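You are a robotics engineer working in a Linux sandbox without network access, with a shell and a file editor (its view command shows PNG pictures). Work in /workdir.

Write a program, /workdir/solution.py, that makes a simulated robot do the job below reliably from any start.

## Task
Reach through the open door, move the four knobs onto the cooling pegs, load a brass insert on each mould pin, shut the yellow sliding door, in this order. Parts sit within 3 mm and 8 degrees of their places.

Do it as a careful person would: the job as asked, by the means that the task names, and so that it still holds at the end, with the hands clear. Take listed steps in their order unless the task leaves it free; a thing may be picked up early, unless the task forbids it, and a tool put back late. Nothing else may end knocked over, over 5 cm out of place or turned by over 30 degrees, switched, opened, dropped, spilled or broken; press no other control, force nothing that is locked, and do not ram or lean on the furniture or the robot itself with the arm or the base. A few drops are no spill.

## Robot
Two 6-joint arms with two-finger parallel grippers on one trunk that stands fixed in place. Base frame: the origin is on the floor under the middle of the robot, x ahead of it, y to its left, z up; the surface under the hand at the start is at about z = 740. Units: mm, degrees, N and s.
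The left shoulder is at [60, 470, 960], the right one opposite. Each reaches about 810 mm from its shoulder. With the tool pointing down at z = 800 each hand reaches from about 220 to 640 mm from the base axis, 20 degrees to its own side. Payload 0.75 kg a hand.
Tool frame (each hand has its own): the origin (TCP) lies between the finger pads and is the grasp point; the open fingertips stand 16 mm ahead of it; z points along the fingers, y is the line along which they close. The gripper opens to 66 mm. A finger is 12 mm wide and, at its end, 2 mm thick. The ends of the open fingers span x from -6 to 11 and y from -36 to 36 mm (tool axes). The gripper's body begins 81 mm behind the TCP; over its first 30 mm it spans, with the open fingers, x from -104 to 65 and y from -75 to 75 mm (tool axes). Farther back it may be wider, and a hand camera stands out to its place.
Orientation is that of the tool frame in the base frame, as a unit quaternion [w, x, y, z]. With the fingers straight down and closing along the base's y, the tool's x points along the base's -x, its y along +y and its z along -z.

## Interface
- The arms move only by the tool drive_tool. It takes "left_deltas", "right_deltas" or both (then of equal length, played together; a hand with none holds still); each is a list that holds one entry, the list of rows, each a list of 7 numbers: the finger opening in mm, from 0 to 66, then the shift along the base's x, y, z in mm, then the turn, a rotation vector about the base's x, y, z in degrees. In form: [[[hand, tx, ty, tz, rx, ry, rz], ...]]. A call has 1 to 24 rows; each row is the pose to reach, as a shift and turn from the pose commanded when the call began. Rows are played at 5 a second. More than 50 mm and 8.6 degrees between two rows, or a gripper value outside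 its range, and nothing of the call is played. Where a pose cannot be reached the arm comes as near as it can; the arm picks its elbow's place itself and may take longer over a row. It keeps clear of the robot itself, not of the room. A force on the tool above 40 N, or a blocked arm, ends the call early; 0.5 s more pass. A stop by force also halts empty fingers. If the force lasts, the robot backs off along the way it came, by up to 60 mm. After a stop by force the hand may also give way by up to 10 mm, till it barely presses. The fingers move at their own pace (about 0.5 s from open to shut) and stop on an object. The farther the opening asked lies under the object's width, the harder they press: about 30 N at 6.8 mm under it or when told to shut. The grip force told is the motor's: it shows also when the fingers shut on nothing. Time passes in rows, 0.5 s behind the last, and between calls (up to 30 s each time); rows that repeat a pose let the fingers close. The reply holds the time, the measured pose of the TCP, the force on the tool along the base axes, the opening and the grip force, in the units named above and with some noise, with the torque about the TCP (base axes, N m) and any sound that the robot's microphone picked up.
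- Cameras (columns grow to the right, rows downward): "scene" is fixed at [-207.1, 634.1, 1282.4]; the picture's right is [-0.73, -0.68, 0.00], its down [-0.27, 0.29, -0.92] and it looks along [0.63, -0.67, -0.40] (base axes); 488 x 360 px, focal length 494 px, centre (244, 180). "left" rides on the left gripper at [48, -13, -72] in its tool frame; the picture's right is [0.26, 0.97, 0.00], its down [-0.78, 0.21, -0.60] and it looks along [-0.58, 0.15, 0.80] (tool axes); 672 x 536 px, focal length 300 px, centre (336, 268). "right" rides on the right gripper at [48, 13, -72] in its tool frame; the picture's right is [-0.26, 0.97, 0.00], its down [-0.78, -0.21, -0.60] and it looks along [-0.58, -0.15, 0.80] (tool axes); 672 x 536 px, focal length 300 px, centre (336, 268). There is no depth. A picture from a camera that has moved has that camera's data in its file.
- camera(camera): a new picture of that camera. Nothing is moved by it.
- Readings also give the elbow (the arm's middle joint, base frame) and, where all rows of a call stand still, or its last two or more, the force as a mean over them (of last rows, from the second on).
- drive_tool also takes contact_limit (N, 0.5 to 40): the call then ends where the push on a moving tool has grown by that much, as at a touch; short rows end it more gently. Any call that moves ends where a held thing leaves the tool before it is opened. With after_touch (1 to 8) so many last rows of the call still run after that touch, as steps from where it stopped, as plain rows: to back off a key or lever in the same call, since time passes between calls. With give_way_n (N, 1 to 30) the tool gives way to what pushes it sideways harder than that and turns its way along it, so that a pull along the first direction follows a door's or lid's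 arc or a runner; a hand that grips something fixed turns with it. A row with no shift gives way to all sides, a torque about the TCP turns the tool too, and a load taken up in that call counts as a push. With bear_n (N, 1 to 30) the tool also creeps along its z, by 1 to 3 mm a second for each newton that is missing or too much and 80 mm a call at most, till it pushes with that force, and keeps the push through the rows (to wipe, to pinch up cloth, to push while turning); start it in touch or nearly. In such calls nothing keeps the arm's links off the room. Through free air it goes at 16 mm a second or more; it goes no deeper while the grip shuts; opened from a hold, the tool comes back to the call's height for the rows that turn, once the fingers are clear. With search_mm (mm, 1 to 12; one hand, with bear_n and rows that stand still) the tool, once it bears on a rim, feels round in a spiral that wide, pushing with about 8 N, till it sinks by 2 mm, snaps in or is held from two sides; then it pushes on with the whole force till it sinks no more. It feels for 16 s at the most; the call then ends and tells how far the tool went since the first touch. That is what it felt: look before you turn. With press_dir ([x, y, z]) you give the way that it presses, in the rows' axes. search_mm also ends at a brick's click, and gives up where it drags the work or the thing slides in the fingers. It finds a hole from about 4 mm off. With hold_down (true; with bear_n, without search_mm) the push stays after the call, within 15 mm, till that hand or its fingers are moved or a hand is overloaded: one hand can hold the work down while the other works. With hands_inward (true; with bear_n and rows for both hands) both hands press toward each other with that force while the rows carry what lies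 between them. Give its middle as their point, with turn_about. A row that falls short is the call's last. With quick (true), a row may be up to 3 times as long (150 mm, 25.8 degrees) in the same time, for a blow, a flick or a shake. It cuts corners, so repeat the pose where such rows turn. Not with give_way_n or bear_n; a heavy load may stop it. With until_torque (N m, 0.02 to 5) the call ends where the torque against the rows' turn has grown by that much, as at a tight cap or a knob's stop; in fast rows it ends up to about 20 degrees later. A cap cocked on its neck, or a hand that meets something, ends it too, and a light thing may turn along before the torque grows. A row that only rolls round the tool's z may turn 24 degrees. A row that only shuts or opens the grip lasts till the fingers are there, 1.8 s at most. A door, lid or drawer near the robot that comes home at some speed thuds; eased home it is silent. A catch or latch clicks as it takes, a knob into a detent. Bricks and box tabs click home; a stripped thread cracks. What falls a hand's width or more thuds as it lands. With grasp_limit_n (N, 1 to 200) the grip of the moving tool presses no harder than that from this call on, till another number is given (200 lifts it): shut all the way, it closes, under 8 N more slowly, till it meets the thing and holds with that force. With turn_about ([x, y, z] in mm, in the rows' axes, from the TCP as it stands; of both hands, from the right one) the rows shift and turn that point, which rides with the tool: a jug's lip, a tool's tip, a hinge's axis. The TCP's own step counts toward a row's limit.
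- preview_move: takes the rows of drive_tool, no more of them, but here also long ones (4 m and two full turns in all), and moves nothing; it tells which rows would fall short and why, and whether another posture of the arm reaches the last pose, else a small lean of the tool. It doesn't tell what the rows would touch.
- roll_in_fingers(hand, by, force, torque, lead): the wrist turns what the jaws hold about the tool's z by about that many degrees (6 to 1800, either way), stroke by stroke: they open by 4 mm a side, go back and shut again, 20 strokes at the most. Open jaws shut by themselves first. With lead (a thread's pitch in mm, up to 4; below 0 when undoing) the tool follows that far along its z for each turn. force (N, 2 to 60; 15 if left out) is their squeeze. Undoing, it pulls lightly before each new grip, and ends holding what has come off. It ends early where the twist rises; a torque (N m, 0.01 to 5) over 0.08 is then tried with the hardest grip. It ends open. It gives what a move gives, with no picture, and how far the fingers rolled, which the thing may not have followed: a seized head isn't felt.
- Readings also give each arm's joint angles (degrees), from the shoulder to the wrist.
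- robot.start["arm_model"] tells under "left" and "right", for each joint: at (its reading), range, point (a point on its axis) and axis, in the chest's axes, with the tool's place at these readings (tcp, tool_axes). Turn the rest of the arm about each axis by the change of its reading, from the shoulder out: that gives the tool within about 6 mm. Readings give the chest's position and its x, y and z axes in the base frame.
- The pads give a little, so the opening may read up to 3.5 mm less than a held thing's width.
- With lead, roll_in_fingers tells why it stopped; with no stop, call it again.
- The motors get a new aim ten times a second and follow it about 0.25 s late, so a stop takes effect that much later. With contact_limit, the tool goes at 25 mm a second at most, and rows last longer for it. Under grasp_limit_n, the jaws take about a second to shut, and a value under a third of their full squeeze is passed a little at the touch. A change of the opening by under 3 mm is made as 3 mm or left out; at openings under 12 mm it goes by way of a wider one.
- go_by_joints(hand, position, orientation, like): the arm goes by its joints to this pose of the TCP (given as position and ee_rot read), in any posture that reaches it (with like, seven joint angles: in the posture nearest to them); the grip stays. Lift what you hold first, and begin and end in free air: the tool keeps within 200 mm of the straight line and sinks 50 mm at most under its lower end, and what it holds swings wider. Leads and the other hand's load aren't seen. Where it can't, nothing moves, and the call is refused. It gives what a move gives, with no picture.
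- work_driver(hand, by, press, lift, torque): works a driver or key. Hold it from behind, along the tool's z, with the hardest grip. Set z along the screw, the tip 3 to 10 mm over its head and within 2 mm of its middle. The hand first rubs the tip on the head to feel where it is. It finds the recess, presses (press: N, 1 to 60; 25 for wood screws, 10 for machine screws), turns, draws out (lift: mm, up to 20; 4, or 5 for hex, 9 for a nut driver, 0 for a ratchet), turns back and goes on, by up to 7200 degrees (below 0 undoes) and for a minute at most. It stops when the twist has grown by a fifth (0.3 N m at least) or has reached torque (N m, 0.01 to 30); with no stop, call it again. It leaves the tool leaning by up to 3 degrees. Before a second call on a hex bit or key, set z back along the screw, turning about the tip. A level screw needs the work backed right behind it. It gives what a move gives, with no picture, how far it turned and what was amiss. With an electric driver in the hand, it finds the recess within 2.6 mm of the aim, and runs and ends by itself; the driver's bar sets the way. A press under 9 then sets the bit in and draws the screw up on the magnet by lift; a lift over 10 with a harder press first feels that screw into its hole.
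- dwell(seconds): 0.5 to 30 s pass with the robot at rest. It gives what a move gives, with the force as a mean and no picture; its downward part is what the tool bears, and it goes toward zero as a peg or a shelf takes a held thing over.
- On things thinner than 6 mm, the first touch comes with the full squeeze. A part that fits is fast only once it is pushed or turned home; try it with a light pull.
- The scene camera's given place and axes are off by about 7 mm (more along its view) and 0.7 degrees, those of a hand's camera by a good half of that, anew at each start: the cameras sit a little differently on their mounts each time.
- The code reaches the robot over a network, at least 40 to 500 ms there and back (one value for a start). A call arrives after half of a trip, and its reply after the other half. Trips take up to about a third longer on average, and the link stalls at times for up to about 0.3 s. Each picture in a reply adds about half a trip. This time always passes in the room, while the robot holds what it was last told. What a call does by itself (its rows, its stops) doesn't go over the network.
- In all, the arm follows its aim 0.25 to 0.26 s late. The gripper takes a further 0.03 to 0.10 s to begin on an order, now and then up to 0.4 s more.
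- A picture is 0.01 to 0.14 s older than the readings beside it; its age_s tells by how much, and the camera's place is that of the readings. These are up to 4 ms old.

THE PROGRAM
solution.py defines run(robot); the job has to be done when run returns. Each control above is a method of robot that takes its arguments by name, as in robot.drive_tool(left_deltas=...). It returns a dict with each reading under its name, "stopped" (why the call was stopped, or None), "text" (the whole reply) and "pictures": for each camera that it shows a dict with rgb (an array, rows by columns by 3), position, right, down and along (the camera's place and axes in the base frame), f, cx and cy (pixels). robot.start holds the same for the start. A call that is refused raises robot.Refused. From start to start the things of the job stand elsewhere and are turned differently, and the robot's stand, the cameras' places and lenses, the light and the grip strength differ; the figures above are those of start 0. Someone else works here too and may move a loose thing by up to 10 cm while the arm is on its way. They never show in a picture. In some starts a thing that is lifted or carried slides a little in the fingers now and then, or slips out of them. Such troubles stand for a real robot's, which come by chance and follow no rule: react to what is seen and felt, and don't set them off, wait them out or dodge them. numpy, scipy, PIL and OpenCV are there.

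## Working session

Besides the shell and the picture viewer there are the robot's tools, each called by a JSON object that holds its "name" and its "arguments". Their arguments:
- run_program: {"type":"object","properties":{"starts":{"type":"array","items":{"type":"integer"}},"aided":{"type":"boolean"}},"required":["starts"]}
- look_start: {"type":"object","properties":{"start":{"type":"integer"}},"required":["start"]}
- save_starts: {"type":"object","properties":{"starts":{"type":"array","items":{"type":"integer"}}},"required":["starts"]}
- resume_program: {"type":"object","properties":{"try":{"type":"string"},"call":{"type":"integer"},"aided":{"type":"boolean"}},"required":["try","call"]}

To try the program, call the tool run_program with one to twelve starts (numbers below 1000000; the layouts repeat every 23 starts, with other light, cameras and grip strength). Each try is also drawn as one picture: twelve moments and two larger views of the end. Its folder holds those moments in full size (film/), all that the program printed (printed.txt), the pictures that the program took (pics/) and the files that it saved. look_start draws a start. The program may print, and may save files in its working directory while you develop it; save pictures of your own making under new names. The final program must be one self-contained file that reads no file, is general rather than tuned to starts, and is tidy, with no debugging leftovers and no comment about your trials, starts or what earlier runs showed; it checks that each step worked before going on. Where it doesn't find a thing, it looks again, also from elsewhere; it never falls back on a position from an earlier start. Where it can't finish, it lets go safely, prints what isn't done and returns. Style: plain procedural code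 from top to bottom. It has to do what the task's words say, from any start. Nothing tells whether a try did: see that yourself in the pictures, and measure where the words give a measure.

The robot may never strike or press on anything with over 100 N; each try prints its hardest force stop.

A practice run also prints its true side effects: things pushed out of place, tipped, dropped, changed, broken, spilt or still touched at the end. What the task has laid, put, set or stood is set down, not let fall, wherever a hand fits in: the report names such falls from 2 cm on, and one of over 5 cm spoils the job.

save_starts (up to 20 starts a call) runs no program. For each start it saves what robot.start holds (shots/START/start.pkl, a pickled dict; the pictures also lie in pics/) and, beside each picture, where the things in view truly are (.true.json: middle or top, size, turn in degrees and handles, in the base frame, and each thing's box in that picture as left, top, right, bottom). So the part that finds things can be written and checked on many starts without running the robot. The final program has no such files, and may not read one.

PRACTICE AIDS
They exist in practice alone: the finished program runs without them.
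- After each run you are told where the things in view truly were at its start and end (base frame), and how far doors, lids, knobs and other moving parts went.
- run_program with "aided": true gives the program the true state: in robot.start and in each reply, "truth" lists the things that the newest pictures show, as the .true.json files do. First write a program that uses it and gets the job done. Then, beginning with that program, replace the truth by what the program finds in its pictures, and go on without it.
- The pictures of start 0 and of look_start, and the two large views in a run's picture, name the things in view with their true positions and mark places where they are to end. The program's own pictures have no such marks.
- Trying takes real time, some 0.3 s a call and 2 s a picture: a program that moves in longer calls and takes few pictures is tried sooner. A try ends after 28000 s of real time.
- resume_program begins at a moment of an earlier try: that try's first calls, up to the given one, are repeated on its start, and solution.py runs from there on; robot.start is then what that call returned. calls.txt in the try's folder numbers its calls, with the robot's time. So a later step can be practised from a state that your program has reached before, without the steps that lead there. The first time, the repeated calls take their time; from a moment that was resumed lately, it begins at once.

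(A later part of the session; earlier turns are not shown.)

```bash
cd /workdir; cat dev/verify.py; echo; cat runs/036_start144/log.txt | head -150
```

```text
# verify.py RUN : last true state of the parts, and the largest forces
import sys,glob,pickle,numpy as np
for d in sorted(glob.glob(f'/workdir/runs/{int(sys.argv[1]):03d}_*'),key=lambda d:int(d.split('start')[-1])):
    D=pickle.load(open(d+'/dbg.pkl','rb')); door=[t for v in D['views'] for t in (v['truth'] or []) if 'door' in t['name']]
    F=sorted(((round(float(np.linalg.norm(s[6]))),s[0]) for s in D['steps']),reverse=True)[:4]
    out=''
    if door:
        o=np.array(door[0]['centre'][:2])+[81,-383.4]
        for name,pins in (('insert',[(x,y,844) for x in (42.2,-42.2) for y in (43.6,-43.6)]),('knob',[(-193,-190+70*k,766) for k in (1.5,.5,-.5,-1.5)])):
            last={}
            for v in D['views']:
                for t in v['truth'] or []:
                    if name in t['name'] and 'rack' not in t['name']:
                        for k,p in enumerate(pins):
                            e=np.array(t['centre'])-np.append(o,0)-p
                            if np.linalg.norm(e)<25: last[k]=(round(float(np.linalg.norm(e)),1),t.get('tilt'))
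            out+=f' {name} '+' '.join('%s/%s'%last[k] if k in last else 'NONE' for k in range(4))
    L=open(d+'/log.txt').read()
    print(d.split('/')[-1],out,'F',F,'leant',L.count('leant'),'thud',L.count('thud'))

[6] view 0 left 138/168 61/82 25/25 137/152 101/108 K0 I4
[6] view 1 right 156/167 72/97 150/150 0/0 0/0 K0 I4
[6] view 2 left 40/93 46/55 0/0 109/109 134/137 K0 I4
[6] view 3 right 81/86 73/110 159/159 0/0 0/0 K2 I4
[6] search ['knob']
[10] view 4 right 187/260 144/191 0/0 0/0 35/47 K4 I4
[10] job 1.4 left knob [452.4   9.9 849. ] [0. 0. 1.] ('cooling', (-193.0, -85.0, 752.0)) [ 0.3 -0.3 -0.9]
[10] grip 58.0 [-0. -0. -3.]
[16] view 5 left 111/150 134/149 0/0 0/0 0/0 K4 I4
[16] grip 58.0 [-0. -0. -3.]
[20] at grip [ 0.2 -0.7  0. ] [-3.7  4.6  1.4]
[21] view 6 left 85/122 99/116 0/0 0/0 0/0 K4 I4
[22] at grip [-0.3  0.4 -0.6] [-2.4  2.6  1.5]
[23] gap 41.0
[25] view 7 left 96/141 93/108 0/0 0/0 0/0 K4 I4 held [13.8  0.1 24.5] -24.7 -0.0 score 1.30 shown 1.00 ERR [ 0.2 -0.4  0.8] tilt 1 0
[25] put ('cooling', (-193.0, -85.0, 752.0)) 0.0 [ 0.1 -0.4 -0.9]
practice drop in row 2 of 7
Setback: the knob slipped out of the fingers.
[29] search ['knob']
[32] view 8 left 201/212 128/147 85/88 0/0 0/0 K3 I4
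[34] view 9 left 190/273 146/176 0/0 0/0 0/0 K3 I4
[36] view 10 left 148/176 150/181 54/57 7/13 13/13 K4 I4
[36] job 1.6 right knob [428.1 -60.2 849.1] [-0.  0.  1.] ('cooling', (-193.0, -155.0, 752.0)) [ 0.   0.1 -1. ]
[36] grip 58.0 [ 0. -0. -3.]
[44] view 11 right 150/175 119/134 0/0 30/41 0/0 K4 I4
[44] grip 58.0 [ 0. -0. -3.]
[50] at grip [-0.7  0.3  0.7] [-5.8 -5.4  0.1]
[51] view 12 right 106/119 96/120 0/0 14/16 0/0 K4 I4
[52] at grip [-1.2 -0.4  1.2] [-5.7 -6.   0.7]
[53] gap 40.6
[55] view 13 right 124/144 114/121 0/0 27/36 0/0 K4 I4 held [ 6.3 -0.1  4. ] -2.1 0.1 score 0.92 shown 1.00 ERR [-0.6 -0.2  1.5] tilt 1 1
[55] put ('cooling', (-193.0, -155.0, 752.0)) 0.0 [ 0.  0. -1.]
[58] view 14 right 59/74 72/83 42/42 0/0 4/4 K4 I4 held [ 6.3 -0.   4. ] -1.7 0.3 score 1.20 shown 1.00 ERR [-1.3 -0.9  1.7] tilt 1 1
[60] view 15 right 57/66 30/32 38/39 0/0 4/4 K4 I4 held [ 6.3 -0.1  4.1] -1.7 0.4 score 1.12 shown 1.00 ERR [-1.2 -0.3  1.5] tilt 0 2
[70] lower [ 0.6 -0.1 -2. ] [2.8 0.6 0.1] [-5.  -4.6  8.8]
[72] view 16 right 44/51 11/11 38/39 0/0 0/0 K4 I4 held [ 6.7 -0.2  4.6] -1.1 0.6 score 1.20 shown 1.00 ERR [-0.7 -0.4  1.7] tilt 3 1
[75] view 17 right 58/84 33/34 77/80 0/0 22/22 K4 I4
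[75] job 2.0 right knob [414.3  -2.8 849. ] [-0.  0.  1.] ('cooling', (-193.0, -225.0, 752.0)) [ 0.2  0.3 -0.9]
[75] grip 58.0 [ 0. -0. -3.]
[79] view 18 right 141/190 150/156 0/0 0/0 8/16 K4 I4
[79] grip 58.0 [ 0. -0. -3.]
[86] at grip [ 0.  -0.6 -1. ] [ 4.1  4.9 -1.2]
[87] view 19 right 124/162 102/140 0/0 0/0 0/0 K4 I4
[91] at grip [-0.4  0.4 -0.3] [ 0.1 -0.1 -3. ]
[92] gap 39.7
[94] view 20 right 123/179 90/96 0/0 0/0 8/15 K4 I4 held [ 2.9 -0.3  6.6] -23.1 -0.0 score 1.23 shown 1.00 ERR [1.2 1.1 0.6] tilt 6 3
[94] put ('cooling', (-193.0, -225.0, 752.0)) 0.0 [ 0.3 -0.3 -0.9]
[97] view 21 right 10/15 0/0 43/49 0/0 0/0 K4 I4 held [ 3.2 -0.3  6.6] -22.0 0.1 score 1.13 shown 1.00 ERR [-1.4 -0.1  1.9] tilt 2 7
[99] view 22 right 10/12 0/0 32/32 0/0 0/0 K4 I4 held [ 3.2 -0.3  6.6] -21.6 0.1 score 1.15 shown 1.00 ERR [-1.   0.2  1.4] tilt 1 5
[107] lower [-0.9  0.  -1.8] [ 0.8  1.2 -0.1] [-5.  -5.1 15.5]
[109] view 23 right 0/0 0/0 29/31 0/0 0/0 K4 I4 held [ 2.9 -0.6  6. ] -21.7 -0.1 score 1.15 shown 1.00 ERR [-2.   1.5  1.2] tilt 3 2
[112] view 24 right 9/9 0/0 51/52 0/0 0/0 K4 I4
[112] job 2.5 left knob [513.2  28.1 849. ] [-0. -0.  1.] ('cooling', (-193.0, -85.0, 752.0)) [ 0.4 -0.1 -0.9]
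[112] grip 58.0 [ 0.  0. -3.]
[118] view 25 left 62/71 77/89 0/0 0/0 0/0 K4 I4
[118] grip 58.0 [ 0.  0. -3.]
[122] at grip [-0.5 -0.2 -0.2] [-6.7  6.7 -0.5]
[123] view 26 left 43/47 71/73 0/0 0/0 0/0 K4 I4
[124] at grip [-0.4 -0.6 -0.5] [-7.4  5.7  0. ]
[125] gap 39.4
[127] view 27 left 59/59 91/96 0/0 0/0 0/0 K4 I4 held [2.1 0.2 7.7] -25.8 -0.0 score 1.09 shown 1.00 ERR [ 0.4  1.  -0.1] tilt 3 1
[127] put ('cooling', (-193.0, -85.0, 752.0)) 0.0 [ 0.1 -0.4 -0.9]
practice drop in row 3 of 8
[129]    heard: thud
Setback: the knob slipped out of the fingers.
[131] search ['knob']
[134] view 28 left 80/86 46/54 136/140 0/0 0/0 K4 I4
[134] job 0.9 right knob [353.3 -49.4 754. ] [-0. -0.  1.] ('cooling', (-193.0, -85.0, 752.0)) [ 0.1  0.  -1. ]
[134] grip 58.0 [ 0.  0. -3.]
[140] view 29 right 51/53 49/69 15/15 0/0 0/0 K4 I4
[140] grip 58.0 [ 0.  0. -3.]
[144] at grip [ 0.5  0.1 -0.3] [-3.5 -2.6  1.8]
[145] view 30 right 12/13 16/16 10/10 0/0 0/0 K4 I4
[146] at grip [ 0.4  0.1 -0.1] [-2.5 -2.5  1.9]
[147] gap 40.0
[149] view 31 right 10/18 38/43 15/15 0/0 0/0 K4 I4 held [ 2.3 -0.8  7.4] -5.6 0.3 score 1.19 shown 1.00 ERR [0.6 0.5 0.8] tilt 2 1
[149] put ('cooling', (-193.0, -85.0, 752.0)) 0.0 [ 0.1  0.1 -1. ]
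[151] view 32 right 62/68 82/117 26/26 0/0 0/0 K4 I4 held [ 2.5 -1.   7.4] -6.3 0.3 score 1.02 shown 1.00 ERR [ 1.7  0.4 -0.5] tilt 2 2
[153] view 33 right 53/55 43/60 23/23 0/0 0/0 K4 I4 held [ 2.5 -1.1  7.4] -6.3 0.3 score 1.10 shown 1.00 ERR [ 1.3  0.4 -0.5] tilt 0 2
[162] lower [-0.4 -0.1 -0.5] [1.7 1.1 0.2] [-4.3 -5.4  6.4]
[164] view 34 right 49/50 22/24 25/26 0/0 0/0 K4 I4 held [ 2.4 -1.1  7.6] -6.1 0.4 score 1.08 shown 1.00 ERR [1.  0.7 0. ] tilt 2 0
[167] view 35 right 63/70 42/48 35/35 0/0 5/5 K4 I4
[167] job 3.3 right knob [512.3 -58.3 849.2] [-0. -0.  1.] ('cooling', (-193.0, -295.0, 752.0)) [ 0.3  0.2 -0.9]
[167] grip 58.0 [ 0.  0. -3.]
[171] view 36 right 76/101 100/103 0/0 0/0 0/0 K4 I4
[171] grip 58.0 [ 0.  0. -3.]
[175] at grip [0.5 0.8 0.5] [-4.8 -4.3  0.5]
[176] view 37 right 58/79 53/60 0/0 0/0 0/0 K4 I4
[178] at grip [ 0.2 -0.   0.8] [-6.4 -4.6  0.7]
[179] gap 41.3
[181] view 38 right 68/75 105/107 0/0 0/0 0/0 K4 I4 held [ 2.5 -0.5  5.6] -19.8 -0.0 score 1.19 shown 1.00 ERR [-0.  -0.7  1.1] tilt 2 1
[181] put ('cooling', (-193.0, -295.0, 752.0)) 0.0 [ 0.3 -0.2 -0.9]
[185] view 39 right 1/5 0/0 23/23 0/0 0/0 K4 I4 held [ 2.5 -0.4  5.6] -19.8 -0.1 score 1.03 shown 1.00 ERR [-1.1 -0.   1. ] tilt 1 0
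[187] view 40 right 0/4 0/0 23/23 0/0 0/0 K4 I4 held [ 2.5 -0.4  5.6] -20.1 -0.2 score 1.14 shown 1.00 ERR [-1.5 -0.   1.3] tilt 0 1
[197] lower [-0.9  0.8 -1.6] [ 0.   0.2 -0. ] [-4.5 -2.8 15.2]
[199] view 41 right 0/0 0/0 20/20 0/0 0/0 K4 I4 held [ 2.2 -0.6  5.3] -20.5 -0.2 score 1.11 shown 1.00 ERR [0.2 0.8 0.8] tilt 4 2
[202] view 42 right 0/0 0/0 28/28 0/0 0/0 K4 I4
[206] view 43 right 153/176 233/266 63/64 0/0 0/0 K4 I4
[206] look again [ 278.4 -310.4  766. ] [278.3 -99.3 766. ]
[208] view 44 right 120/134 162/191 71/71 0/0 0/0 K4 I4
[210] view 45 right 208/308 139/167 40/40 14/14 117/117 K4 I4
[210] job 0.6 right insert [340.8  55.9 749. ] [-0. -0.  1.] ('mould', (-42.2, -43.6, 835.0)) [ 0.2  0.3 -0.9]
[210] grip 34.0 [-0.  -0.   1.2]
[212] view 46 right 76/82 5/6 0/0 25/32 6/6 K4 I4
[212] grip 34.0 [-0.  -0.   1.2]
[218] at grip [0.3 0.1 0.4] [-2.8 -3.9  1.6]
[219] view 47 right 47/52 0/0 0/0 15/18 7/7 K4 I4
[220] at grip [0.4 0.3 1.1] [-1.6 -2.4  2.2]
[221] gap 14.4
[223] view 48 right 46/46 5/5 0/0 27/35 0/0 K4 I4 held [ 1.9 -0.5 11.1] -19.5 0.1 score 1.35 shown 1.00 ERR [ 0.9  1.1 -0.6] tilt 1 0
[223] put ('mould', (-42.2, -43.6, 835.0)) 0.0 [ 0.2  0.3 -0.9]
[226] view 49 right 123/169 164/178 0/0 0/0 42/69 K4 I4 held [ 1.9 -0.6 11.2] -17.4 0.5 score 1.32 shown 1.00 ERR [ 0.2  0.6 -0.5] tilt 2 1
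[228] view 50 right 119/159 145/161 0/0 0/0 27/61 K4 I4 held [ 2.  -0.5 11.3] -17.5 0.8 score 1.31 shown 1.00 ERR [ 0.7  0.5 -1. ] tilt 1 0
[239] lower [ 0.2 -0.9  0.5] [ 1.  -0.9  0. ] [-1.8 -1.3  3.7]
[241] view 51 right 94/138 78/88 0/0 0/0 0/20 K4 I4 held [ 2.1 -0.5 11.1] -17.6 0.9 score 1.12 shown 1.00 ERR [ 0.4  1.2 -0.7] tilt 2 3
[244] view 52 right 110/146 102/121 0/0 0/0 0/0 K4 I4
[244] job 2.3 left insert [343.6 146.2 749. ] [-0. -0.  1.] ('mould', (-42.2, 43.6, 835.0)) [ 0.1  0.4 -0.9]
[244] grip 34.0 [-0.  -0.   1.2]
[252] view 53 left 8/70 0/0 0/0 38/66 77/80 K4 I4
[252] grip 34.0 [-0.  -0.   1.2]
[258] at grip [-0.3  0.1  0.3] [-3.6  4.6  2.2]
[259] view 54 left 13/68 0/0 0/0 17/38 85/85 K4 I4
[260] at grip [-0.2  0.3  0.4] [-1.3  1.4  2.1]
[261] gap 14.7
[263] view 55 left 14/58 0/0 0/0 39/72 56/59 K4 I4 held [ 1.7  0.4 11.3] -25.0 0.1 score 1.30 shown 1.00 ERR [-0.2  0.7 -0.2] tilt 2 179
[263] put ('mould', (-42.2, 43.6, 835.0)) 0.0 [ 0.3 -0.3 -0.9]
[267] view 56 left 78/122 136/161 0/0 0/0 0/0 K4 I4 held [ 1.8  0.6 11.7] -25.3 0.0 score 1.31 shown 1.00 ERR [ 1.1 -0.4 -0.1] tilt 1 179
[269] view 57 left 73/120 135/163 0/0 0/0 0/0 K4 I4 held [ 1.7  0.6 11.9] -25.3 -0.1 score 1.31 shown 1.00 ERR [ 1.2  0.3 -0.5] tilt 0 180
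[279] lower [-0.5 -0.5 -0.8] [ 1.8 -0.8  2. ] [-2.1  1.8  1.4]
[281] view 58 left 66/110 88/114 0/0 0/0 0/0 K4 I4 held [ 1.8  0.5 11.8] -25.0 -0.1 score 1.22 shown 1.00 ERR [ 1.  -0.3 -0.3] tilt 2 178
[284] view 59 left 108/151 135/164 0/0 0/0 0/0 K4 I4
[284] job 4.1 left insert [322.  179.8 749. ] [-0. -0.  1.] ('mould', (42.2, 43.6, 835.0)) [ 0.5  0.3 -0.8]
[284] grip 34.0 [-0.  -0.   1.2]
[288] view 60 left 27/29 0/0 0/0 48/58 14/14 K4 I4
[288] grip 34.0 [-0.  -0.   1.2]
[292] at grip [-0.5 -0.4 -1.1] [-1.3  4.4  2.1]
[293] view 61 left 37/38 0/0 0/0 57/69 15/15 K4 I4
[294] at grip [-0.9  0.1 -1. ] [-2.   4.2  2.2]
[295] gap 13.8
[297] view 62 left 19/22 0/0 0/0 48/59 2/3 K4 I4 held [ 3.9  0.3 12.4] -33.7 -0.1 score 0.94 shown 1.00
[297] put ('mould', (42.2, 43.6, 835.0)) 0.0 [ 0.5 -0.3 -0.8]
practice drop in row 2 of 10
Setback: the insert slipped out of the fingers.
[300] search ['insert']
[303] view 63 left 193/264 48/49 0/0 17/17 74/74 K4 I4
[303] job 7.2 left insert [351.2 300.1 749. ] [-0. -0.  1.] ('mould', (42.2, 43.6, 835.0)) [ 0.6  0.1 -0.8]
[303] grip 34.0 [-0.  -0.   1.2]
[307] view 64 left 53/60 0/0 0/0 0/0 63/63 K4 I5
[307] look again [351.2 300.1 749. ]
[312] view 65 left 35/37 0/0 0/0 70/70 33/33 K4 I4
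```

```bash
cd /workdir; cat src/p5.py
```

```text
# ---------------------------------------------------------------------------------------------
# Looking round
# ---------------------------------------------------------------------------------------------
def inspect(world, spot):
    """Take a picture of a point (base frame) from 200 mm or more, with the arm that best can.
    Returns the view, or None if there is no good one."""
    attitudes = hand_attitude(YAWS[::2, None], np.arange(-10.0, 41.0, 10.0)).reshape(-1, 3, 3)
    choices = []
    for arm, farther in product(world.arms, (0.0, 1.0)):
        positions = spot - attitudes @ (np.array([24.0, 0.0, 135.0]) + farther * np.array([-8, 0, 70]))
        costs = pose_costs(world, arm, solids(world), positions, attitudes, 130.0, (-15.0, 0.0))
        eyes = positions + attitudes @ arm.mount[0]
        costs += ((angle_between(eyes - spot, UP) - 22) / 15) ** 2 + 0.7 * arm.parked + 3 * farther
        hidden = distance_to(solids(world, world.parts, keep_free=False),
                             np.linspace(spot + 25 * UP, eyes, 25)).min(0) < 3
        best = np.argmin(np.where(hidden, np.inf, costs))
        choices.append((np.inf if hidden[best] else costs[best], arm, positions[best], attitudes[best]))
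    cost, arm, position, attitude = cheapest(choices)
    if cost == np.inf:
        return None
    travel(world, arm, position, attitude, 66.0)
    try:
        return look(world, arm)
    except Setback:
        return None


def well_supported(view, frame, least):
    fitting, shown = view.support[frame]
    return fitting >= least and fitting > 0.55 * shown


def fit_machine(world, views):
    """Find the cameras' mounts and the machine in these views, which take turns between the
    hands. True if the machine fits them."""
    if not all([measure_mount(world, views[k::2]) for k in range(2)]):
        return False
    for view in views:
        measure_attitude(world, view)
    for view in views:
        set_camera(world, view)
    search_frame(world, views, "machine", np.arange(400, 601, 50), np.arange(-250, 251, 50), 50)
    views = [view for view in views if locate(world, view)]
    for view in views:
        study(world, view)
    return sum(well_supported(view, "machine", 40) for view in views) >= 2


def find_machine(world):
    """Draw the hands back from the machine and turn them till their pictures show where it is."""
    views = [new_view(arm, world.robot.start["pictures"][arm.name]) for arm in world.arms]
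    prior = world.cov
    for x, yaw, lean in ((245, 50, 0), (225, 20, -12), (215, 70, 0), (205, -10, -8), (230, 35, 10)):
        world.state, world.cov, world.parts = np.zeros(len(prior)), prior.copy(), []
        try:
            for arm in world.arms:
                position, axes = forward(arm, arm.q)
                position[0] = x
                go(world, arm, inverse(arm, position, axes))
                go(world, arm, inverse(arm, position, hand_attitude(-arm.side * yaw, lean)))
            views += [take_view(world, arm) for arm in world.arms]
            if fit_machine(world, views):
                return
        except Setback as trouble:
            print(f"Setback: {trouble}.")
    raise GiveUp("the machine was not found")


def missing(world):
    return [kind for kind in (KNOB, INSERT) if len(parts_of(world, kind)) < 4]


def places_to_search(world):
    """Points just above the table, the bed and the mould, and how likely a missing part is to be at
    each: most of all near where it was lost, or else where such parts belong."""
    spots = np.pad(grid(range(-260, 160, 30), range(-420, 481, 30)), ((0, 0), (0, 1)))
    x, y, _ = spots.T
    front = x < BOXES["door"][1][0]
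    spots = spots[front | ((y > BOXES["bed"][2][1]) == door_aside(world))]
    places = placed(world.state, "machine", spots)
    places[:, 2] = floor_under(world, places) + 12
    places = places[distance_to(solids(world, [*world.parts, "pins"], keep_free=False), places) > 3]
    usual = (-20, 290, 0) if door_aside(world) else (0, 0, 0) if among(KNOB, missing(world)) else (-170, 220, 0)
    focus = placed(world.state, "machine", usual) if world.lost_at is None else world.lost_at
    return places, 1 / (100 ** 2 + np.square(places - focus)[:, :2].sum(1))


def shown_well(world, view, places):
    """At which of these places a part could hardly be overlooked in a view."""
    eye = view.camera.position
    whole = in_picture(view, places + circle(np.zeros(3), view.camera.axes[:, 2], 14.0, 4)[:, None]).all(0)
    return (whole & well_placed(view, places) & (np.linalg.norm(places - eye, axis=1) < 330)
            & in_sight(eye, in_the_way(world, view, ("pins",)), places))


def search(world):
    """Look where a missing part is most likely to be and no picture has shown yet, and so on till
    all the parts are known."""
    places, chances = places_to_search(world)
    apart = np.linalg.norm(places[:, None] - places, axis=-1)
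    world.searched = True
    for _ in range(24):
        if not missing(world) or not chances.any():
            break
        best = np.argmax(np.exp(-(apart / 45) ** 2) @ chances * (chances > 0))
        view = inspect(world, places[best] - 12 * UP)
        chances[apart[best] < 45] = 0
        if view:
            chances[shown_well(world, view, places)] = 0
        world.lost |= {KNOB.name} if among(KNOB, missing(world)) else set()
    if missing(world):
        world.lost.add(missing(world)[0].name)
        world.setbacks += 2
        raise Setback(f"not all {missing(world)[0].name}s were found")


def look_again(world, parts):
    """Look at each of these parts anew, and forget those that don't show. Where one lies in the
    room kept for the leaflet, the leaflet must stand farther back."""
    for part in parts:
        part.view, part.distance = None, np.inf
    for part in parts:
        before = part.centre
        if part.view is None:
            inspect(world, part.centre)
        x, y, _ = in_machine(world, part.centre)
        if part.view is None:
            forget(world, part)
        elif y < LEAFLET_ROOM[0][1][1] and np.linalg.norm(part.centre - before) < 5:
            back = x + part.kind.radius + 8 - LEAFLET_ROOM[0][0][0]
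            world.leaflet_back = max(world.leaflet_back, min(back, 115.0))


# ---------------------------------------------------------------------------------------------
# Taking a part and setting it down
# ---------------------------------------------------------------------------------------------
def roomy_grip(world, arm, part, attitude, top):
    """The set of the fingers and the grip point, moved a little if that gives them more room."""
    shifts = np.pad(grid(np.linspace(-1, 1, 5), np.linspace(-1, 1, 5)), ((0, 0), (0, 1)))
    choices = []
    for fingers in finger_sets(world, part):
        points = grip_point(part, top) + fingers.slack * shifts + fingers.rise * UP
        lowest = points - attitude @ fingers.pad + (fingers.rises[0] - 1) * UP
        room = clearance(arm, solids(world, [part]), inverse(arm, lowest, attitude), fingers.opening)
        costs = fingers.cost + room_cost(np.minimum(room, 4.5)) + 1.6 * np.linalg.norm(shifts, axis=1)
        choices.append((costs.min(), fingers, points[costs.argmin()]))
    return cheapest(choices)[1:]


def reach_round(world, arm, point, fingers, allowed):
    """Bring the open fingers down to a point or till they bear on something, which may keep them
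    off it by as much as allowed."""
    def remaining():
        position, axes = tool_pose(world, arm)
        return point - position - axes @ fingers.pad

    out = way_out(tool_pose(world, arm)[1], fingers.slant)
    for _ in range(14):
        miss = remaining()
        aside = miss - miss[2] * out
        if np.linalg.norm(aside) < 1.3 and abs(miss[2]) < 1.6:
            break
        nudge(world, arm, aside + out * max(miss[2], -7.0 if np.linalg.norm(aside) < 3.5 else -1.0))
        if np.linalg.norm(remaining() - miss) < 0.6 and np.linalg.norm(arm.force) > 15:
            relax(world, arm)
            break
    if np.linalg.norm(remaining()) > allowed:
        raise Setback("the fingers do not get round the part")


def pick(world, arm, part, attitude, top):
    """Grip a part and lift it. If it doesn't show from just above the grip, it is looked at from
    elsewhere; if it is still in its place, that is trusted in the next attempt."""
    kind, planned, axis = part.kind, part.centre, part.axis

    def over(height):
        return point - attitude @ fingers.pad + height * way_out(attitude, fingers.slant)

    fingers, point = roomy_grip(world, arm, part, attitude, top)
    travel(world, arm, over(HOVER), attitude, fingers.opening)
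    part.distance = np.inf
    if look(world, arm) is not part.view and not part.trusted:
        look_again(world, [part])
        part.trusted = np.linalg.norm(part.centre - planned) < 4
        raise Setback(f"the {kind.name} does not show where it was")
    part.trusted, part.doubt = False, 0
    sense = np.sign(part.axis @ axis) if kind.reversible else 1.0
    if np.linalg.norm(part.centre - planned) > 6 or angle_between(sense * part.axis, axis) > 12:
        raise Setback(f"the {kind.name} lies otherwise than it seemed")
    if lying(part):
        turn = about(2, np.degrees(np.cross(axis, sense * part.axis)[2]))
        attitude, top = turn @ attitude, turn @ top
    fingers, point = roomy_grip(world, arm, part, attitude, top)
    arm.opening = fingers.opening
    glide(world, arm, over(18.0), attitude)
    reach_round(world, arm, point, fingers, 9.0)
    look(world, arm)
    set_fingers(world, arm, 2 * kind.radius + 4)
    reach_round(world, arm, point, fingers, 4.0)
    position, axes = tool_pose(world, arm)
    set_fingers(world, arm, 0.0)
    if not kind.gaps[0] < arm.gap < kind.gaps[1]:
        raise Setback(f"the fingers missed the {kind.name}")
    by_ends = abs(top @ axes[:, 1]) > 0.7
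    arm.held, arm.cocked, arm.gripped_at = part, False, (part.centre - position) @ axes * [1, 0, 1]
    arm.grip = arm.gripped_at, unit(top @ axes * ([0, 1, 0] if by_ends else [1, 0, 1]))
    carry_along(world, arm)
    glide(world, arm, position + HOVER * way_out(axes, fingers.slant), axes)
    look(world, arm)


def held_miss(world, arm, target):
    """The shift that would bring the held part to rest on a target."""
    part = arm.held
    to_middle = part.axis * part.kind.half if standing(part) else UP * resting_height(part.kind, part.axis)
    return placed(world.state, *target) + to_middle - part.centre


def tilted_to(attitudes, held_axis, tilt):
    """These attitudes, each turned by as little as gives the held part this tilt."""
    axes = attitudes @ held_axis
    return rotation(unit(np.cross(UP, axes)) * (tilt - angle_between(axes, UP))[..., None]) @ attitudes


def put_costs(world, arm, target, attitudes):
    """What it costs to bring the held part, or the fingertips if they are lower, down on a target
    with each of these attitudes, which all give it one tilt."""
    empty = SimpleNamespace(**{**vars(arm), "held": None})
    tips = np.max((arm.grip[0] - hand_spheres(empty, arm.gap)[0][:12]) @ attitudes[:, 2].T, axis=0)
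    heights = np.maximum(resting_height(arm.held.kind, attitudes[0] @ arm.grip[1]), tips)
    positions = placed(world.state, *target) + np.outer(heights, UP) - attitudes @ arm.grip[0]
    costs = pose_costs(world, empty, solids(world), positions, attitudes, arm.gap + RELEASE)
    return costs + (angle_between(attitudes[..., 2], -UP) / 40) ** 2


def put_attitude(world, arm, target, tilt):
    """The cost and the attitude of the best way to set the held part down with this tilt. A part
    is laid down so that it can be stood up next."""
    kind, foot = arm.held.kind, placed(world.state, *target)
    attitudes = hand_attitude(YAWS[:, None], LEANS).reshape(-1, 3, 3)
    errors = np.abs(angle_between(attitudes @ arm.grip[1], UP) - tilt)
    if errors.min() > 10:
        return np.inf, None
    attitudes = tilted_to(attitudes[errors < errors.min() + 1], arm.grip[1], tilt)
    costs = put_costs(world, arm, target, attitudes)
    if 45 < tilt < 135 and costs.min() < np.inf:
        costs += np.interp(heading_of(attitudes @ arm.grip[1]), YAWS,
                           np.minimum(raising_costs(world, kind, foot), 60), period=360)
    return costs.min(), attitudes[costs.argmin()]


def choose_target(world, arm, wanted):
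    """Where and how to set the held part down: upright on the wanted target if it can still go
    there, else on another pin or a free spot, else on its side or head. One that did not go down on
    a pin had better be gripped anew. Returns the target, the attitude and the part's tilt."""
    kind = arm.held.kind
    spots = free_spots(world, kind)
    pins = open_pins(world, kind) if kind is world.turn_of else []
    for tilt, targets in ((0.0, pins + spots), (angle_between(postures(kind)[1], UP), spots), (180.0, spots)):
        choices = []
        for target in targets:
            cost, attitude = put_attitude(world, arm, target, tilt)
            cost += 50 * (arm.cocked and target in pins) + (0 if target == wanted else 6 if target in pins else 25)
            choices.append((cost, target, attitude, tilt))
        if cheapest(choices)[0] < np.inf:
            return cheapest(choices)[1:]
    raise Setback(f"there is no place for the {kind.name}")


def lower(world, arm, target, pin, unloaded):
    """Lower the held part over a pin of this height till it is down or bears on something, which
    shows as an upward force above the unloaded reading."""
    stalls, lined_up = 0, 0
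    for _ in range(40):
        miss = held_miss(world, arm, target)
        height, aside = -miss[2], np.linalg.norm(miss[:2])
        if height < 1.0 or stalls >= (2 if height < 4 else 4) or arm.force[2] - unloaded > 8:
            break
        drop = min(3.0 if height > pin - 1 else 4.0, height + 1)
        if height < pin - 4 or not pin:
            miss[:2] = 0
        elif height > pin + 5:
            drop = min(8.0, height - pin - 3)
        elif aside > 0.9 + 0.1 * lined_up and height > pin + 0.5:
            drop, lined_up = height - pin - 3, lined_up + 1
        nudge(world, arm, np.append(miss[:2], -drop))
        stalls = stalls + 1 if drop >= 2 and height + held_miss(world, arm, target)[2] < 0.8 else 0


def seat(world, arm, target, pin):
    """Lower the held part onto its target. Where it stays on the pin's tip, it bears on that
    lightly and circles till it sinks."""
    unloaded = arm.force[2]
    lower(world, arm, target, pin, unloaded)
    if pin and -held_miss(world, arm, target)[2] > pin - 5:
        relax(world, arm)
        play(world, arm, [arm.command] * 3, bear_n=6.0, search_mm=5.0, press_dir=[0.0, 0.0, -1.0])
        arm.command = arm.q.copy()
        lower(world, arm, target, 0.0, unloaded)
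    relax(world, arm)


def put(world, arm, wanted):
    part = arm.held
    target, attitude, tilt = choose_target(world, arm, wanted)
    pin, planned = PIN_HEIGHT.get(target[0], 0.0), put_costs(world, arm, target, attitude[None])[0]

    def above(axes, height):
        rest = resting_height(part.kind, axes @ arm.grip[1])
        return placed(world.state, *target) + UP * (rest + height) - axes @ arm.grip[0]

    travel(world, arm, above(attitude, HOVER + 6), attitude, 0.0)
    look(world, arm)
    if parts_near(world, part.kind, placed(world.state, *target), 3):
        raise Setback(f"something is in the {part.kind.name}'s place")
    for _ in range(4):
        attitude = tilted_to(tool_pose(world, arm)[1], arm.grip[1], tilt)
        if (abs(angle_between(part.axis, UP) - tilt) > 20
                or put_costs(world, arm, target, attitude[None])[0] > planned + 6):
            raise Setback(f"the {part.kind.name} has turned in the fingers")
        glide(world, arm, above(attitude, pin + 13), attitude)
        look(world, arm)
        seat(world, arm, target, pin)
        look(world, arm)
        miss = held_miss(world, arm, target)
        if (miss[2] > (-7 if pin else -12) and np.linalg.norm(miss[:2]) < (5 if pin else 20)
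                and abs(angle_between(part.axis, UP) - tilt) < 14):
            break
        lift(world, arm, max(pin + 10 + miss[2], 5.0))
    else:
        arm.cocked = pin > 0
        raise Setback(f"the {part.kind.name} does not go down")
    let_go(world, arm)
    world.detours = 0 if pin else world.detours + 1
    if look(world, arm) is not part.view:
        look_again(world, [part])


def let_go(world, arm):
    part, arm.held = arm.held, None
    part.distance = np.inf
    part.axis = min(postures(part.kind), key=lambda axis: angle_between(axis, part.axis))
    set_fingers(world, arm, min(arm.gap + RELEASE, 66.0))
    lift(world, arm, HOVER)


def recover(world, trouble):
    """After a setback: note what was dropped, and bring the working hand up into free air."""
    print(f"Setback: {trouble}.")
    world.setbacks += 1
    for arm in (arm for arm in world.arms if not arm.parked):
        relax(world, arm)
        if arm.held and arm.gap < arm.held.kind.gaps[0]:
            forget(world, arm.held)
            world.lost.add(arm.held.kind.name)
            arm.held = None
        if arm.held is None and arm.opening == 0:
            set_fingers(world, arm, np.clip(arm.gap + RELEASE, 20.0, 66.0))
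        position, axes = tool_pose(world, arm)
        ends = np.array([position + rise * way_out(axes, slant) for slant in ((0.0,) if arm.held else (0.0, SLANT))
                         for rise in range(0, 41, 10)])
        best = np.argmax(np.minimum(clearance(arm, solids(world), inverse(arm, ends, axes), arm.gap), 10))
        if best:
            with suppress(Setback):
                glide(world, arm, ends[best], axes)


def all_seated(world, kind):
    return len({seated_on(world, part) for part in parts_of(world, kind)} - {None}) == 4


def confirm(world, kind):
    """Look at the parts of a kind once more; True if each shows on its pin."""
    for part in parts_of(world, kind):
        part.view, part.distance = None, np.inf
    inspect(world, pin_places(world, kind.goal).mean(0))
    look_again(world, [part for part in parts_of(world, kind) if part.view is None])
    return all_seated(world, kind)


def move_parts(world, kind):
    """Bring the four parts of a kind onto their pins, and see that they are there."""
    world.turn_of, world.setbacks, target = kind, 0, None
    for _ in range(80):
        holding = [arm for arm in world.arms if arm.held]
        try:
            if holding:
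                put(world, holding[0], target)
                world.setbacks = max(world.setbacks - 2, 0)
            elif abs(door_gap(world) - world.door_goal) > 10:
                move_door(world, world.door_goal)
            elif all_seated(world, kind) and not door_aside(world):
                if confirm(world, kind):
                    return
            elif missing(world) and not world.searched:
                search(world)
            elif not loose_parts(world, kind):
                world.door_goal = DOOR_WIDE if door_aside(world) else DOOR_AJAR
                world.searched, world.lost_at = False, None
                world.setbacks += 1
            else:
                job = next_job(world, kind)
                if job[0] == np.inf:
                    look_again(world, loose_parts(world, kind))
                    raise Setback(f"no {kind.name} can be reached")
                _, arm, part, attitude, top, target = job
                pick(world, arm, part, attitude, top)
        except Setback as trouble:
            recover(world, trouble)
        if world.setbacks > 15:
            break
    raise GiveUp(f"not all {kind.name}s are on their pins")


# ---------------------------------------------------------------------------------------------
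# The door
# ---------------------------------------------------------------------------------------------
def door_way(world, goal):
    """The direction in which the door slides to come to this gap."""
    return np.sign(goal - door_gap(world)) * frame_pose(world.state, "door")[1][:, 1]


def handle_pose(world, axes):
    """Where the TCP is when it holds the handle."""
    return placed(world.state, "door", HANDLE) - axes @ HANDLE_GRIP


def door_job(world, goal):
    """The arm and attitude that can slide the door farthest toward a gap, and how far that is."""
    slides = np.linspace(0, abs(goal - door_gap(world)) + 10, 14)
    moving, fixed = solids(world, ["handle"]), solids(world, DOOR_BOXES)
    jobs = []
    for arm, yaw, lean in product(world.arms, np.arange(-70, 71, 10), np.arange(30, 81, 10)):
        axes = hand_attitude(yaw, lean)
        joints = inverse(arm, handle_pose(world, axes) + np.outer(slides, door_way(world, goal)), axes)
        before = inverse(arm, handle_pose(world, axes) - np.outer([0, 30, 60], axes[:, 2]), axes)
        if reachable(before).all() and clearance(arm, moving, before, 50.0).min() > 7:
            good = reachable(joints) & (clearance(arm, fixed, joints, 50.0) > 15)
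            good &= np.abs(np.diff(joints, axis=0, prepend=joints[:1])).max(1) < 30
            count = int(np.cumprod(good).sum())
            if count > 2:
                cost = posture_cost(joints[:count]).max() + (yaw / 45) ** 2 + len(slides) - count
                cost += 8 * (count < len(slides)) + 0.7 * world.setbacks * world.random.random()
                jobs.append((cost, arm, axes, slides[count - 1] - 10))
    if not jobs:
        raise Setback("the door's handle cannot be reached")
    return cheapest(jobs)[1:]


def push_door(world, arm, goal):
    """Slide the gripped door to this gap or till it goes no farther; ease it home till it clicks."""
    along, sense = door_way(world, goal), np.sign(goal - door_gap(world))
    stalls, world.clicked = 0, False
    for _ in range(40):
        rest, latched = sense * (goal - door_gap(world)), world.clicked
        if rest < 3 or stalls >= 3 or (stalls and -arm.force @ along > 20) or arm.gap < 5:
            break
        to_home = door_gap(world) if sense < 0 else np.inf
        easing = to_home < 35
        step = min(rest, 4.0 - 2 * latched) if easing else min(rest, to_home - 25, 100.0)
        position, axes = tool_pose(world, arm)
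        glide(world, arm, position + step * along, axes, pace=2.0 if easing else 8.0)
        gone = (tool_pose(world, arm)[0] - position) @ along
        world.state[frame_slice("door").start + 1] += sense * gone
        stalls = stalls + 1 if gone < 1.0 else 0
        if easing and latched:
            break
        if not easing:
            relax(world, arm)


def move_door(world, goal):
    """Slide the door by its handle toward a gap. True if the pictures then show where it stands."""
    arm, axes, reach = door_job(world, goal)
    travel(world, arm, handle_pose(world, axes) - 60 * axes[:, 2], axes, 50.0)
    look(world, arm)
    try:
        glide(world, arm, handle_pose(world, axes) - 25 * axes[:, 2], axes)
        glide(world, arm, handle_pose(world, axes), axes)
        for _ in range(2):
            nudge(world, arm, handle_pose(world, axes) - tool_pose(world, arm)[0])
        set_fingers(world, arm, 0.0)
        if not HANDLE_RADIUS < arm.gap < 2 * HANDLE_RADIUS + 6:
            raise Setback("the fingers missed the handle")
        push_door(world, arm, np.clip(goal, door_gap(world) - reach, door_gap(world) + reach))
    finally:
        world.cov[frame_slice("door"), frame_slice("door")] += np.diag([0.0, 8.0 ** 2, 0.0])
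        relax(world, arm)
        set_fingers(world, arm, 50.0)
        position, axes = tool_pose(world, arm)
        glide(world, arm, position - 60 * axes[:, 2], axes)
    views = [look(world, arm), inspect(world, placed(world.state, "door", (-120.0, 195.6, 760.0)))]
    spread = np.sqrt(world.cov.diagonal()[frame_slice("door")][1])
    return spread < 1.5 and any(view and well_supported(view, "door", 20) for view in views)


def shut_door(world):
    world.setbacks = 0
    for _ in range(8):
        try:
            if move_door(world, DOOR_HOME) and door_gap(world) < 3:
                return
        except Setback as trouble:
            recover(world, trouble)
    raise GiveUp("the door is not shut")


# ---------------------------------------------------------------------------------------------
# The job
# ---------------------------------------------------------------------------------------------
def set_down(world, arm):
    """Put what a hand holds on a free spot or, failing that, straight down."""
    with suppress(Setback):
        put(world, arm, None)
    if arm.held:
        foot = np.append(arm.held.centre[:2], floor_under(world, arm.held.centre))
        with suppress(Setback):
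            lower(world, arm, ("machine", in_machine(world, foot)), 0.0, arm.force[2])
        relax(world, arm)
        let_go(world, arm)


def withdraw(world):
    """Let go of everything and take both hands away."""
    for arm in sorted(world.arms, key=lambda arm: arm.parked):
        for _ in range(3):
            try:
                if arm.held:
                    set_down(world, arm)
                if not arm.parked:
                    park(world, arm)
            except Setback as trouble:
                recover(world, trouble)


def run(robot):
    world = new_world(robot)
    try:
        find_machine(world)
    except GiveUp as trouble:
        print(f"Nothing is done: {trouble}.")
        return
    steps = ["the knobs are not all on the cooling pegs", "the inserts are not all on the mould pins",
             "the door is not shut"]
    try:
        move_parts(world, KNOB)
        steps.pop(0)
        move_parts(world, INSERT)
        move_parts(world, KNOB)
        steps.pop(0)
        shut_door(world)
        steps.pop(0)
    except GiveUp as trouble:
        print(f"Giving up: {trouble}.")
    withdraw(world)
    print("Not done: " + "; ".join(steps) + "." if steps else "Done.")
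```

```bash
cd /workdir; tail -n +150 runs/036_start144/log.txt | cut -c1-200; ls runs/036_start144; cat dev/sv.py
```

```text
[312] view 65 left 35/37 0/0 0/0 70/70 33/33 K4 I4
Setback: the insert does not show where it was.
[313] job 5.9 left insert [344.4 391.5 748.9] [-0.  0.  1.] ('mould', (42.2, 43.6, 835.0)) [ 0.4  0.4 -0.8]
[313] grip 34.0 [-0.   0.   1.2]
[317] view 66 left 20/27 0/0 0/0 0/0 28/28 K4 I4
[317] grip 34.0 [-0.   0.   1.2]
[321] at grip [ 1.1  0.4 -1.6] [-2.8  2.6  2. ]
[322] view 67 left 23/30 0/0 0/0 0/0 22/23 K4 I4
[325] at grip [-0.9  0.2 -0.3] [ 3.6 -3.1 -2.3]
[326] gap 14.7
[328] view 68 left 16/16 0/0 0/0 0/0 17/17 K4 I4 held [ 3.   0.2 12. ] -34.8 0.1 score 0.82 shown 1.00
[328] put ('mould', (42.2, 43.6, 835.0)) 0.0 [ 0.5 -0.2 -0.8]
[333] view 69 left 104/122 126/139 0/0 0/0 0/0 K4 I4 held [ 2.8  0.3 12.6] -34.6 0.3 score 1.20 shown 1.00
[335] view 70 left 97/114 123/138 0/0 0/0 0/0 K4 I4 held [ 2.3  0.4 13.2] -34.5 0.4 score 1.24 shown 1.00
[345] lower [-0.3 -0.4 -0.3] [ 1.3 -1.5  2.8] [-1.8  1.2  5.3]
[347] view 71 left 49/53 105/118 0/0 0/0 0/0 K4 I4 held [ 2.3  0.5 13.3] -34.7 0.4 score 1.13 shown 1.00
[350] view 72 left 83/85 117/136 0/0 0/0 0/0 K4 I4
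[350] job 40.3 left insert [309.5 172.7 747.8] [-0.8  0.7 -0. ] ('mould', (42.2, -43.6, 835.0)) [ 0.6 -0.2 -0.8]
[350] grip 34.0 [-0.9  0.8  1.5]
[354] view 73 left 58/63 12/14 0/0 98/99 46/46 K4 I4
[354] grip 34.0 [-0.9  0.8  1.5]
[361] at grip [-2.1  0.9 -5.1] [ 2.9 -2.5  5.7]
[362] view 74 left 45/51 19/19 0/0 58/73 27/28 K4 I4
[365] at grip [-1.   0.9 -4.6] [ 3.  -3.7  3.4]
Setback: the fingers do not get round the part.
[367] job 43.4 left insert [308.5 174.8 747.7] [-0.8  0.7  0. ] ('mould', (42.2, -43.6, 835.0)) [ 0.6 -0.2 -0.8]
[367] grip 34.0 [-0.9  0.8  1.5]
[370] view 75 left 79/82 18/23 0/0 97/99 42/42 K4 I4
[370] grip 34.0 [-0.9  0.8  1.5]
[377] at grip [-2.7  1.9 -4.7] [-4.5  6.5 18.8]
[378] view 76 left 39/51 18/18 0/0 57/72 28/29 K4 I4
[383] at grip [-1.8  0.5 -3.3] [ 3.6 -1.  11.1]
[384] gap 13.8
[386] view 77 left 46/53 5/15 0/0 99/101 30/30 K4 I4 held [ 5.9 -0.1 13.9] 47.5 -0.2 score 0.97 shown 1.00
[386] put ('mould', (42.2, -43.6, 835.0)) 0.0 [ 0.7 -0.2 -0.7]
[389] view 78 left 47/65 75/96 0/0 0/0 0/0 K4 I4 held [ 5.8 -0.  14.1] 47.7 -0.3 score 1.22 shown 1.00
[391] view 79 left 56/66 66/83 0/0 0/0 0/0 K4 I4 held [ 5.7 -0.  14.2] 47.9 -0.3 score 1.17 shown 1.00
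[398] lower [ -0.8  -0.6 -12.9] [-0.6 -2.1 -2.5] [-7.9  9.5  6.8]
[400]    the left tool went since the first touch: [-0.5, 0.2, -8.1] | stopped in row 3 (left hand): it sank and bears again, or is held from two sides; the commanded pose is now the measured one
[401] lower [-0.6 -1.4 -4.4] [-0.1  0.2 -2.4] [-8.7 12.2  7.1]
[403] view 80 left 40/41 56/82 0/0 0/0 0/0 K4 I4 held [ 5.3  0.1 14.7] 52.5 -0.1 score 1.26 shown 1.00
[406] view 81 left 70/70 98/109 0/0 0/0 0/0 K4 I4
[410] view 82 left 191/264 218/228 0/0 0/0 0/0 K4 I4
[410] look again [428.5  30.4 844. ]
[412] view 83 left 152/177 222/242 86/87 0/0 0/0 K4 I4
[418] view 84 right 149/172 215/239 65/65 0/0 0/0 K4 I4
[418] look again [ 277.5 -308.2  766. ] [276.9 -98.8 766. ]
[420] view 85 right 141/157 162/183 72/72 0/0 0/0 K4 I4
[422] view 86 right 211/308 133/155 42/42 11/11 101/101 K4 I4
[422] door left [ 0.8 -0.5 -0.3] 409.6 394.6
[428] view 87 left 164/188 125/170 0/0 0/0 98/101 K4 I4
[433] gap 15.7
[447]    heard: click
[448] slid 1.9 [-10.4  23.8   9.9] 15.7 True
[452] view 88 left 74/74 0/0 0/0 0/0 99/99 K4 I4
[458] view 89 right 64/70 0/0 17/17 0/0 63/63 K4 I4
[458] door seen True -0.4
Done.
real 652 cpu 92
calls.txt
dbg.pkl
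film
film.png
log.txt
pics
printed.txt
solution.py
# show views of a run with fits:  sv.py RUN v1 v2 ... [-c crop] 
import sys,glob,pickle,numpy as np,cv2
from geo import sheet,draw
np.set_printoptions(precision=1,suppress=True,linewidth=170)
def load(run):
    r,_,s=str(run).partition(':'); d=sorted(glob.glob(f'/workdir/runs/{int(r):03d}_'+(f'start{s}' if s else '*')))[-1]; return pickle.load(open(d+'/dbg.pkl','rb'))
def pic(D,i,s=1,marks=True):
    v=D['views'][i]
    raw=cv2.imdecode(v['jpg'],1)
    im=cv2.resize(np.clip(255*(raw/255)**.8,0,255).astype(np.uint8),None,fx=s,fy=s,interpolation=cv2.INTER_CUBIC)
    if marks:
        import lv
        w,view,_=lv.live(D,i); P=np.concatenate([m[2] for m in lv.landmarks(w.state,view.camera)]); P=P[lv.in_picture(view,P)]; P=P[lv.in_sight(view.camera.position,lv.in_the_way(w,view),P)]
        for p in lv.project(view.camera,P)*s: cv2.circle(im,(int(p[0]),int(p[1])),1,(0,255,0),-1)
        for wh,k,g,c,a,sc,sh,_ in v['fits']:
            if wh=='find' and sc<0.45: continue
            for o in lv.part_outlines(view.camera,lv.KNOB if k=='knob' else lv.INSERT,c,a):
                for p in lv.project(view.camera,o[1])*s: cv2.circle(im,(int(p[0]),int(p[1])),1,(255,0,255),-1)
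    return im
if __name__=='__main__':
    D=load(sys.argv[1]); a=sys.argv[2:]; marks='-n' not in a; a=[x for x in a if x!='-n']
    ids=[int(x) for x in a]
    for i in ids:
        v=D['views'][i]; print(i,'call',v['call'],v['arm'],'gap',v['gap'],'state',v['state'][12*(v['arm']=='right'):][:12],v['state'][24:])
        for w,k,g,c,ax,sc,sh,_ in v['fits']:
            if w!='find' or sc>0.45: print('    ',w,k,g,'->',c,np.round(ax,2).tolist(),'%.2f %.2f'%(sc,sh))
        if v['truth']:
            for t in v['truth']: print('      T',t.get('name'),t.get('centre'),t.get('tilt'),t.get('yaw')) if isinstance(t,dict) else print(t)
    n=len(ids); sheet([pic(D,i,marks=marks) for i in ids],'sv.png',cols=2 if n<=4 else 3,scale=1 if n<=6 else .75)
```

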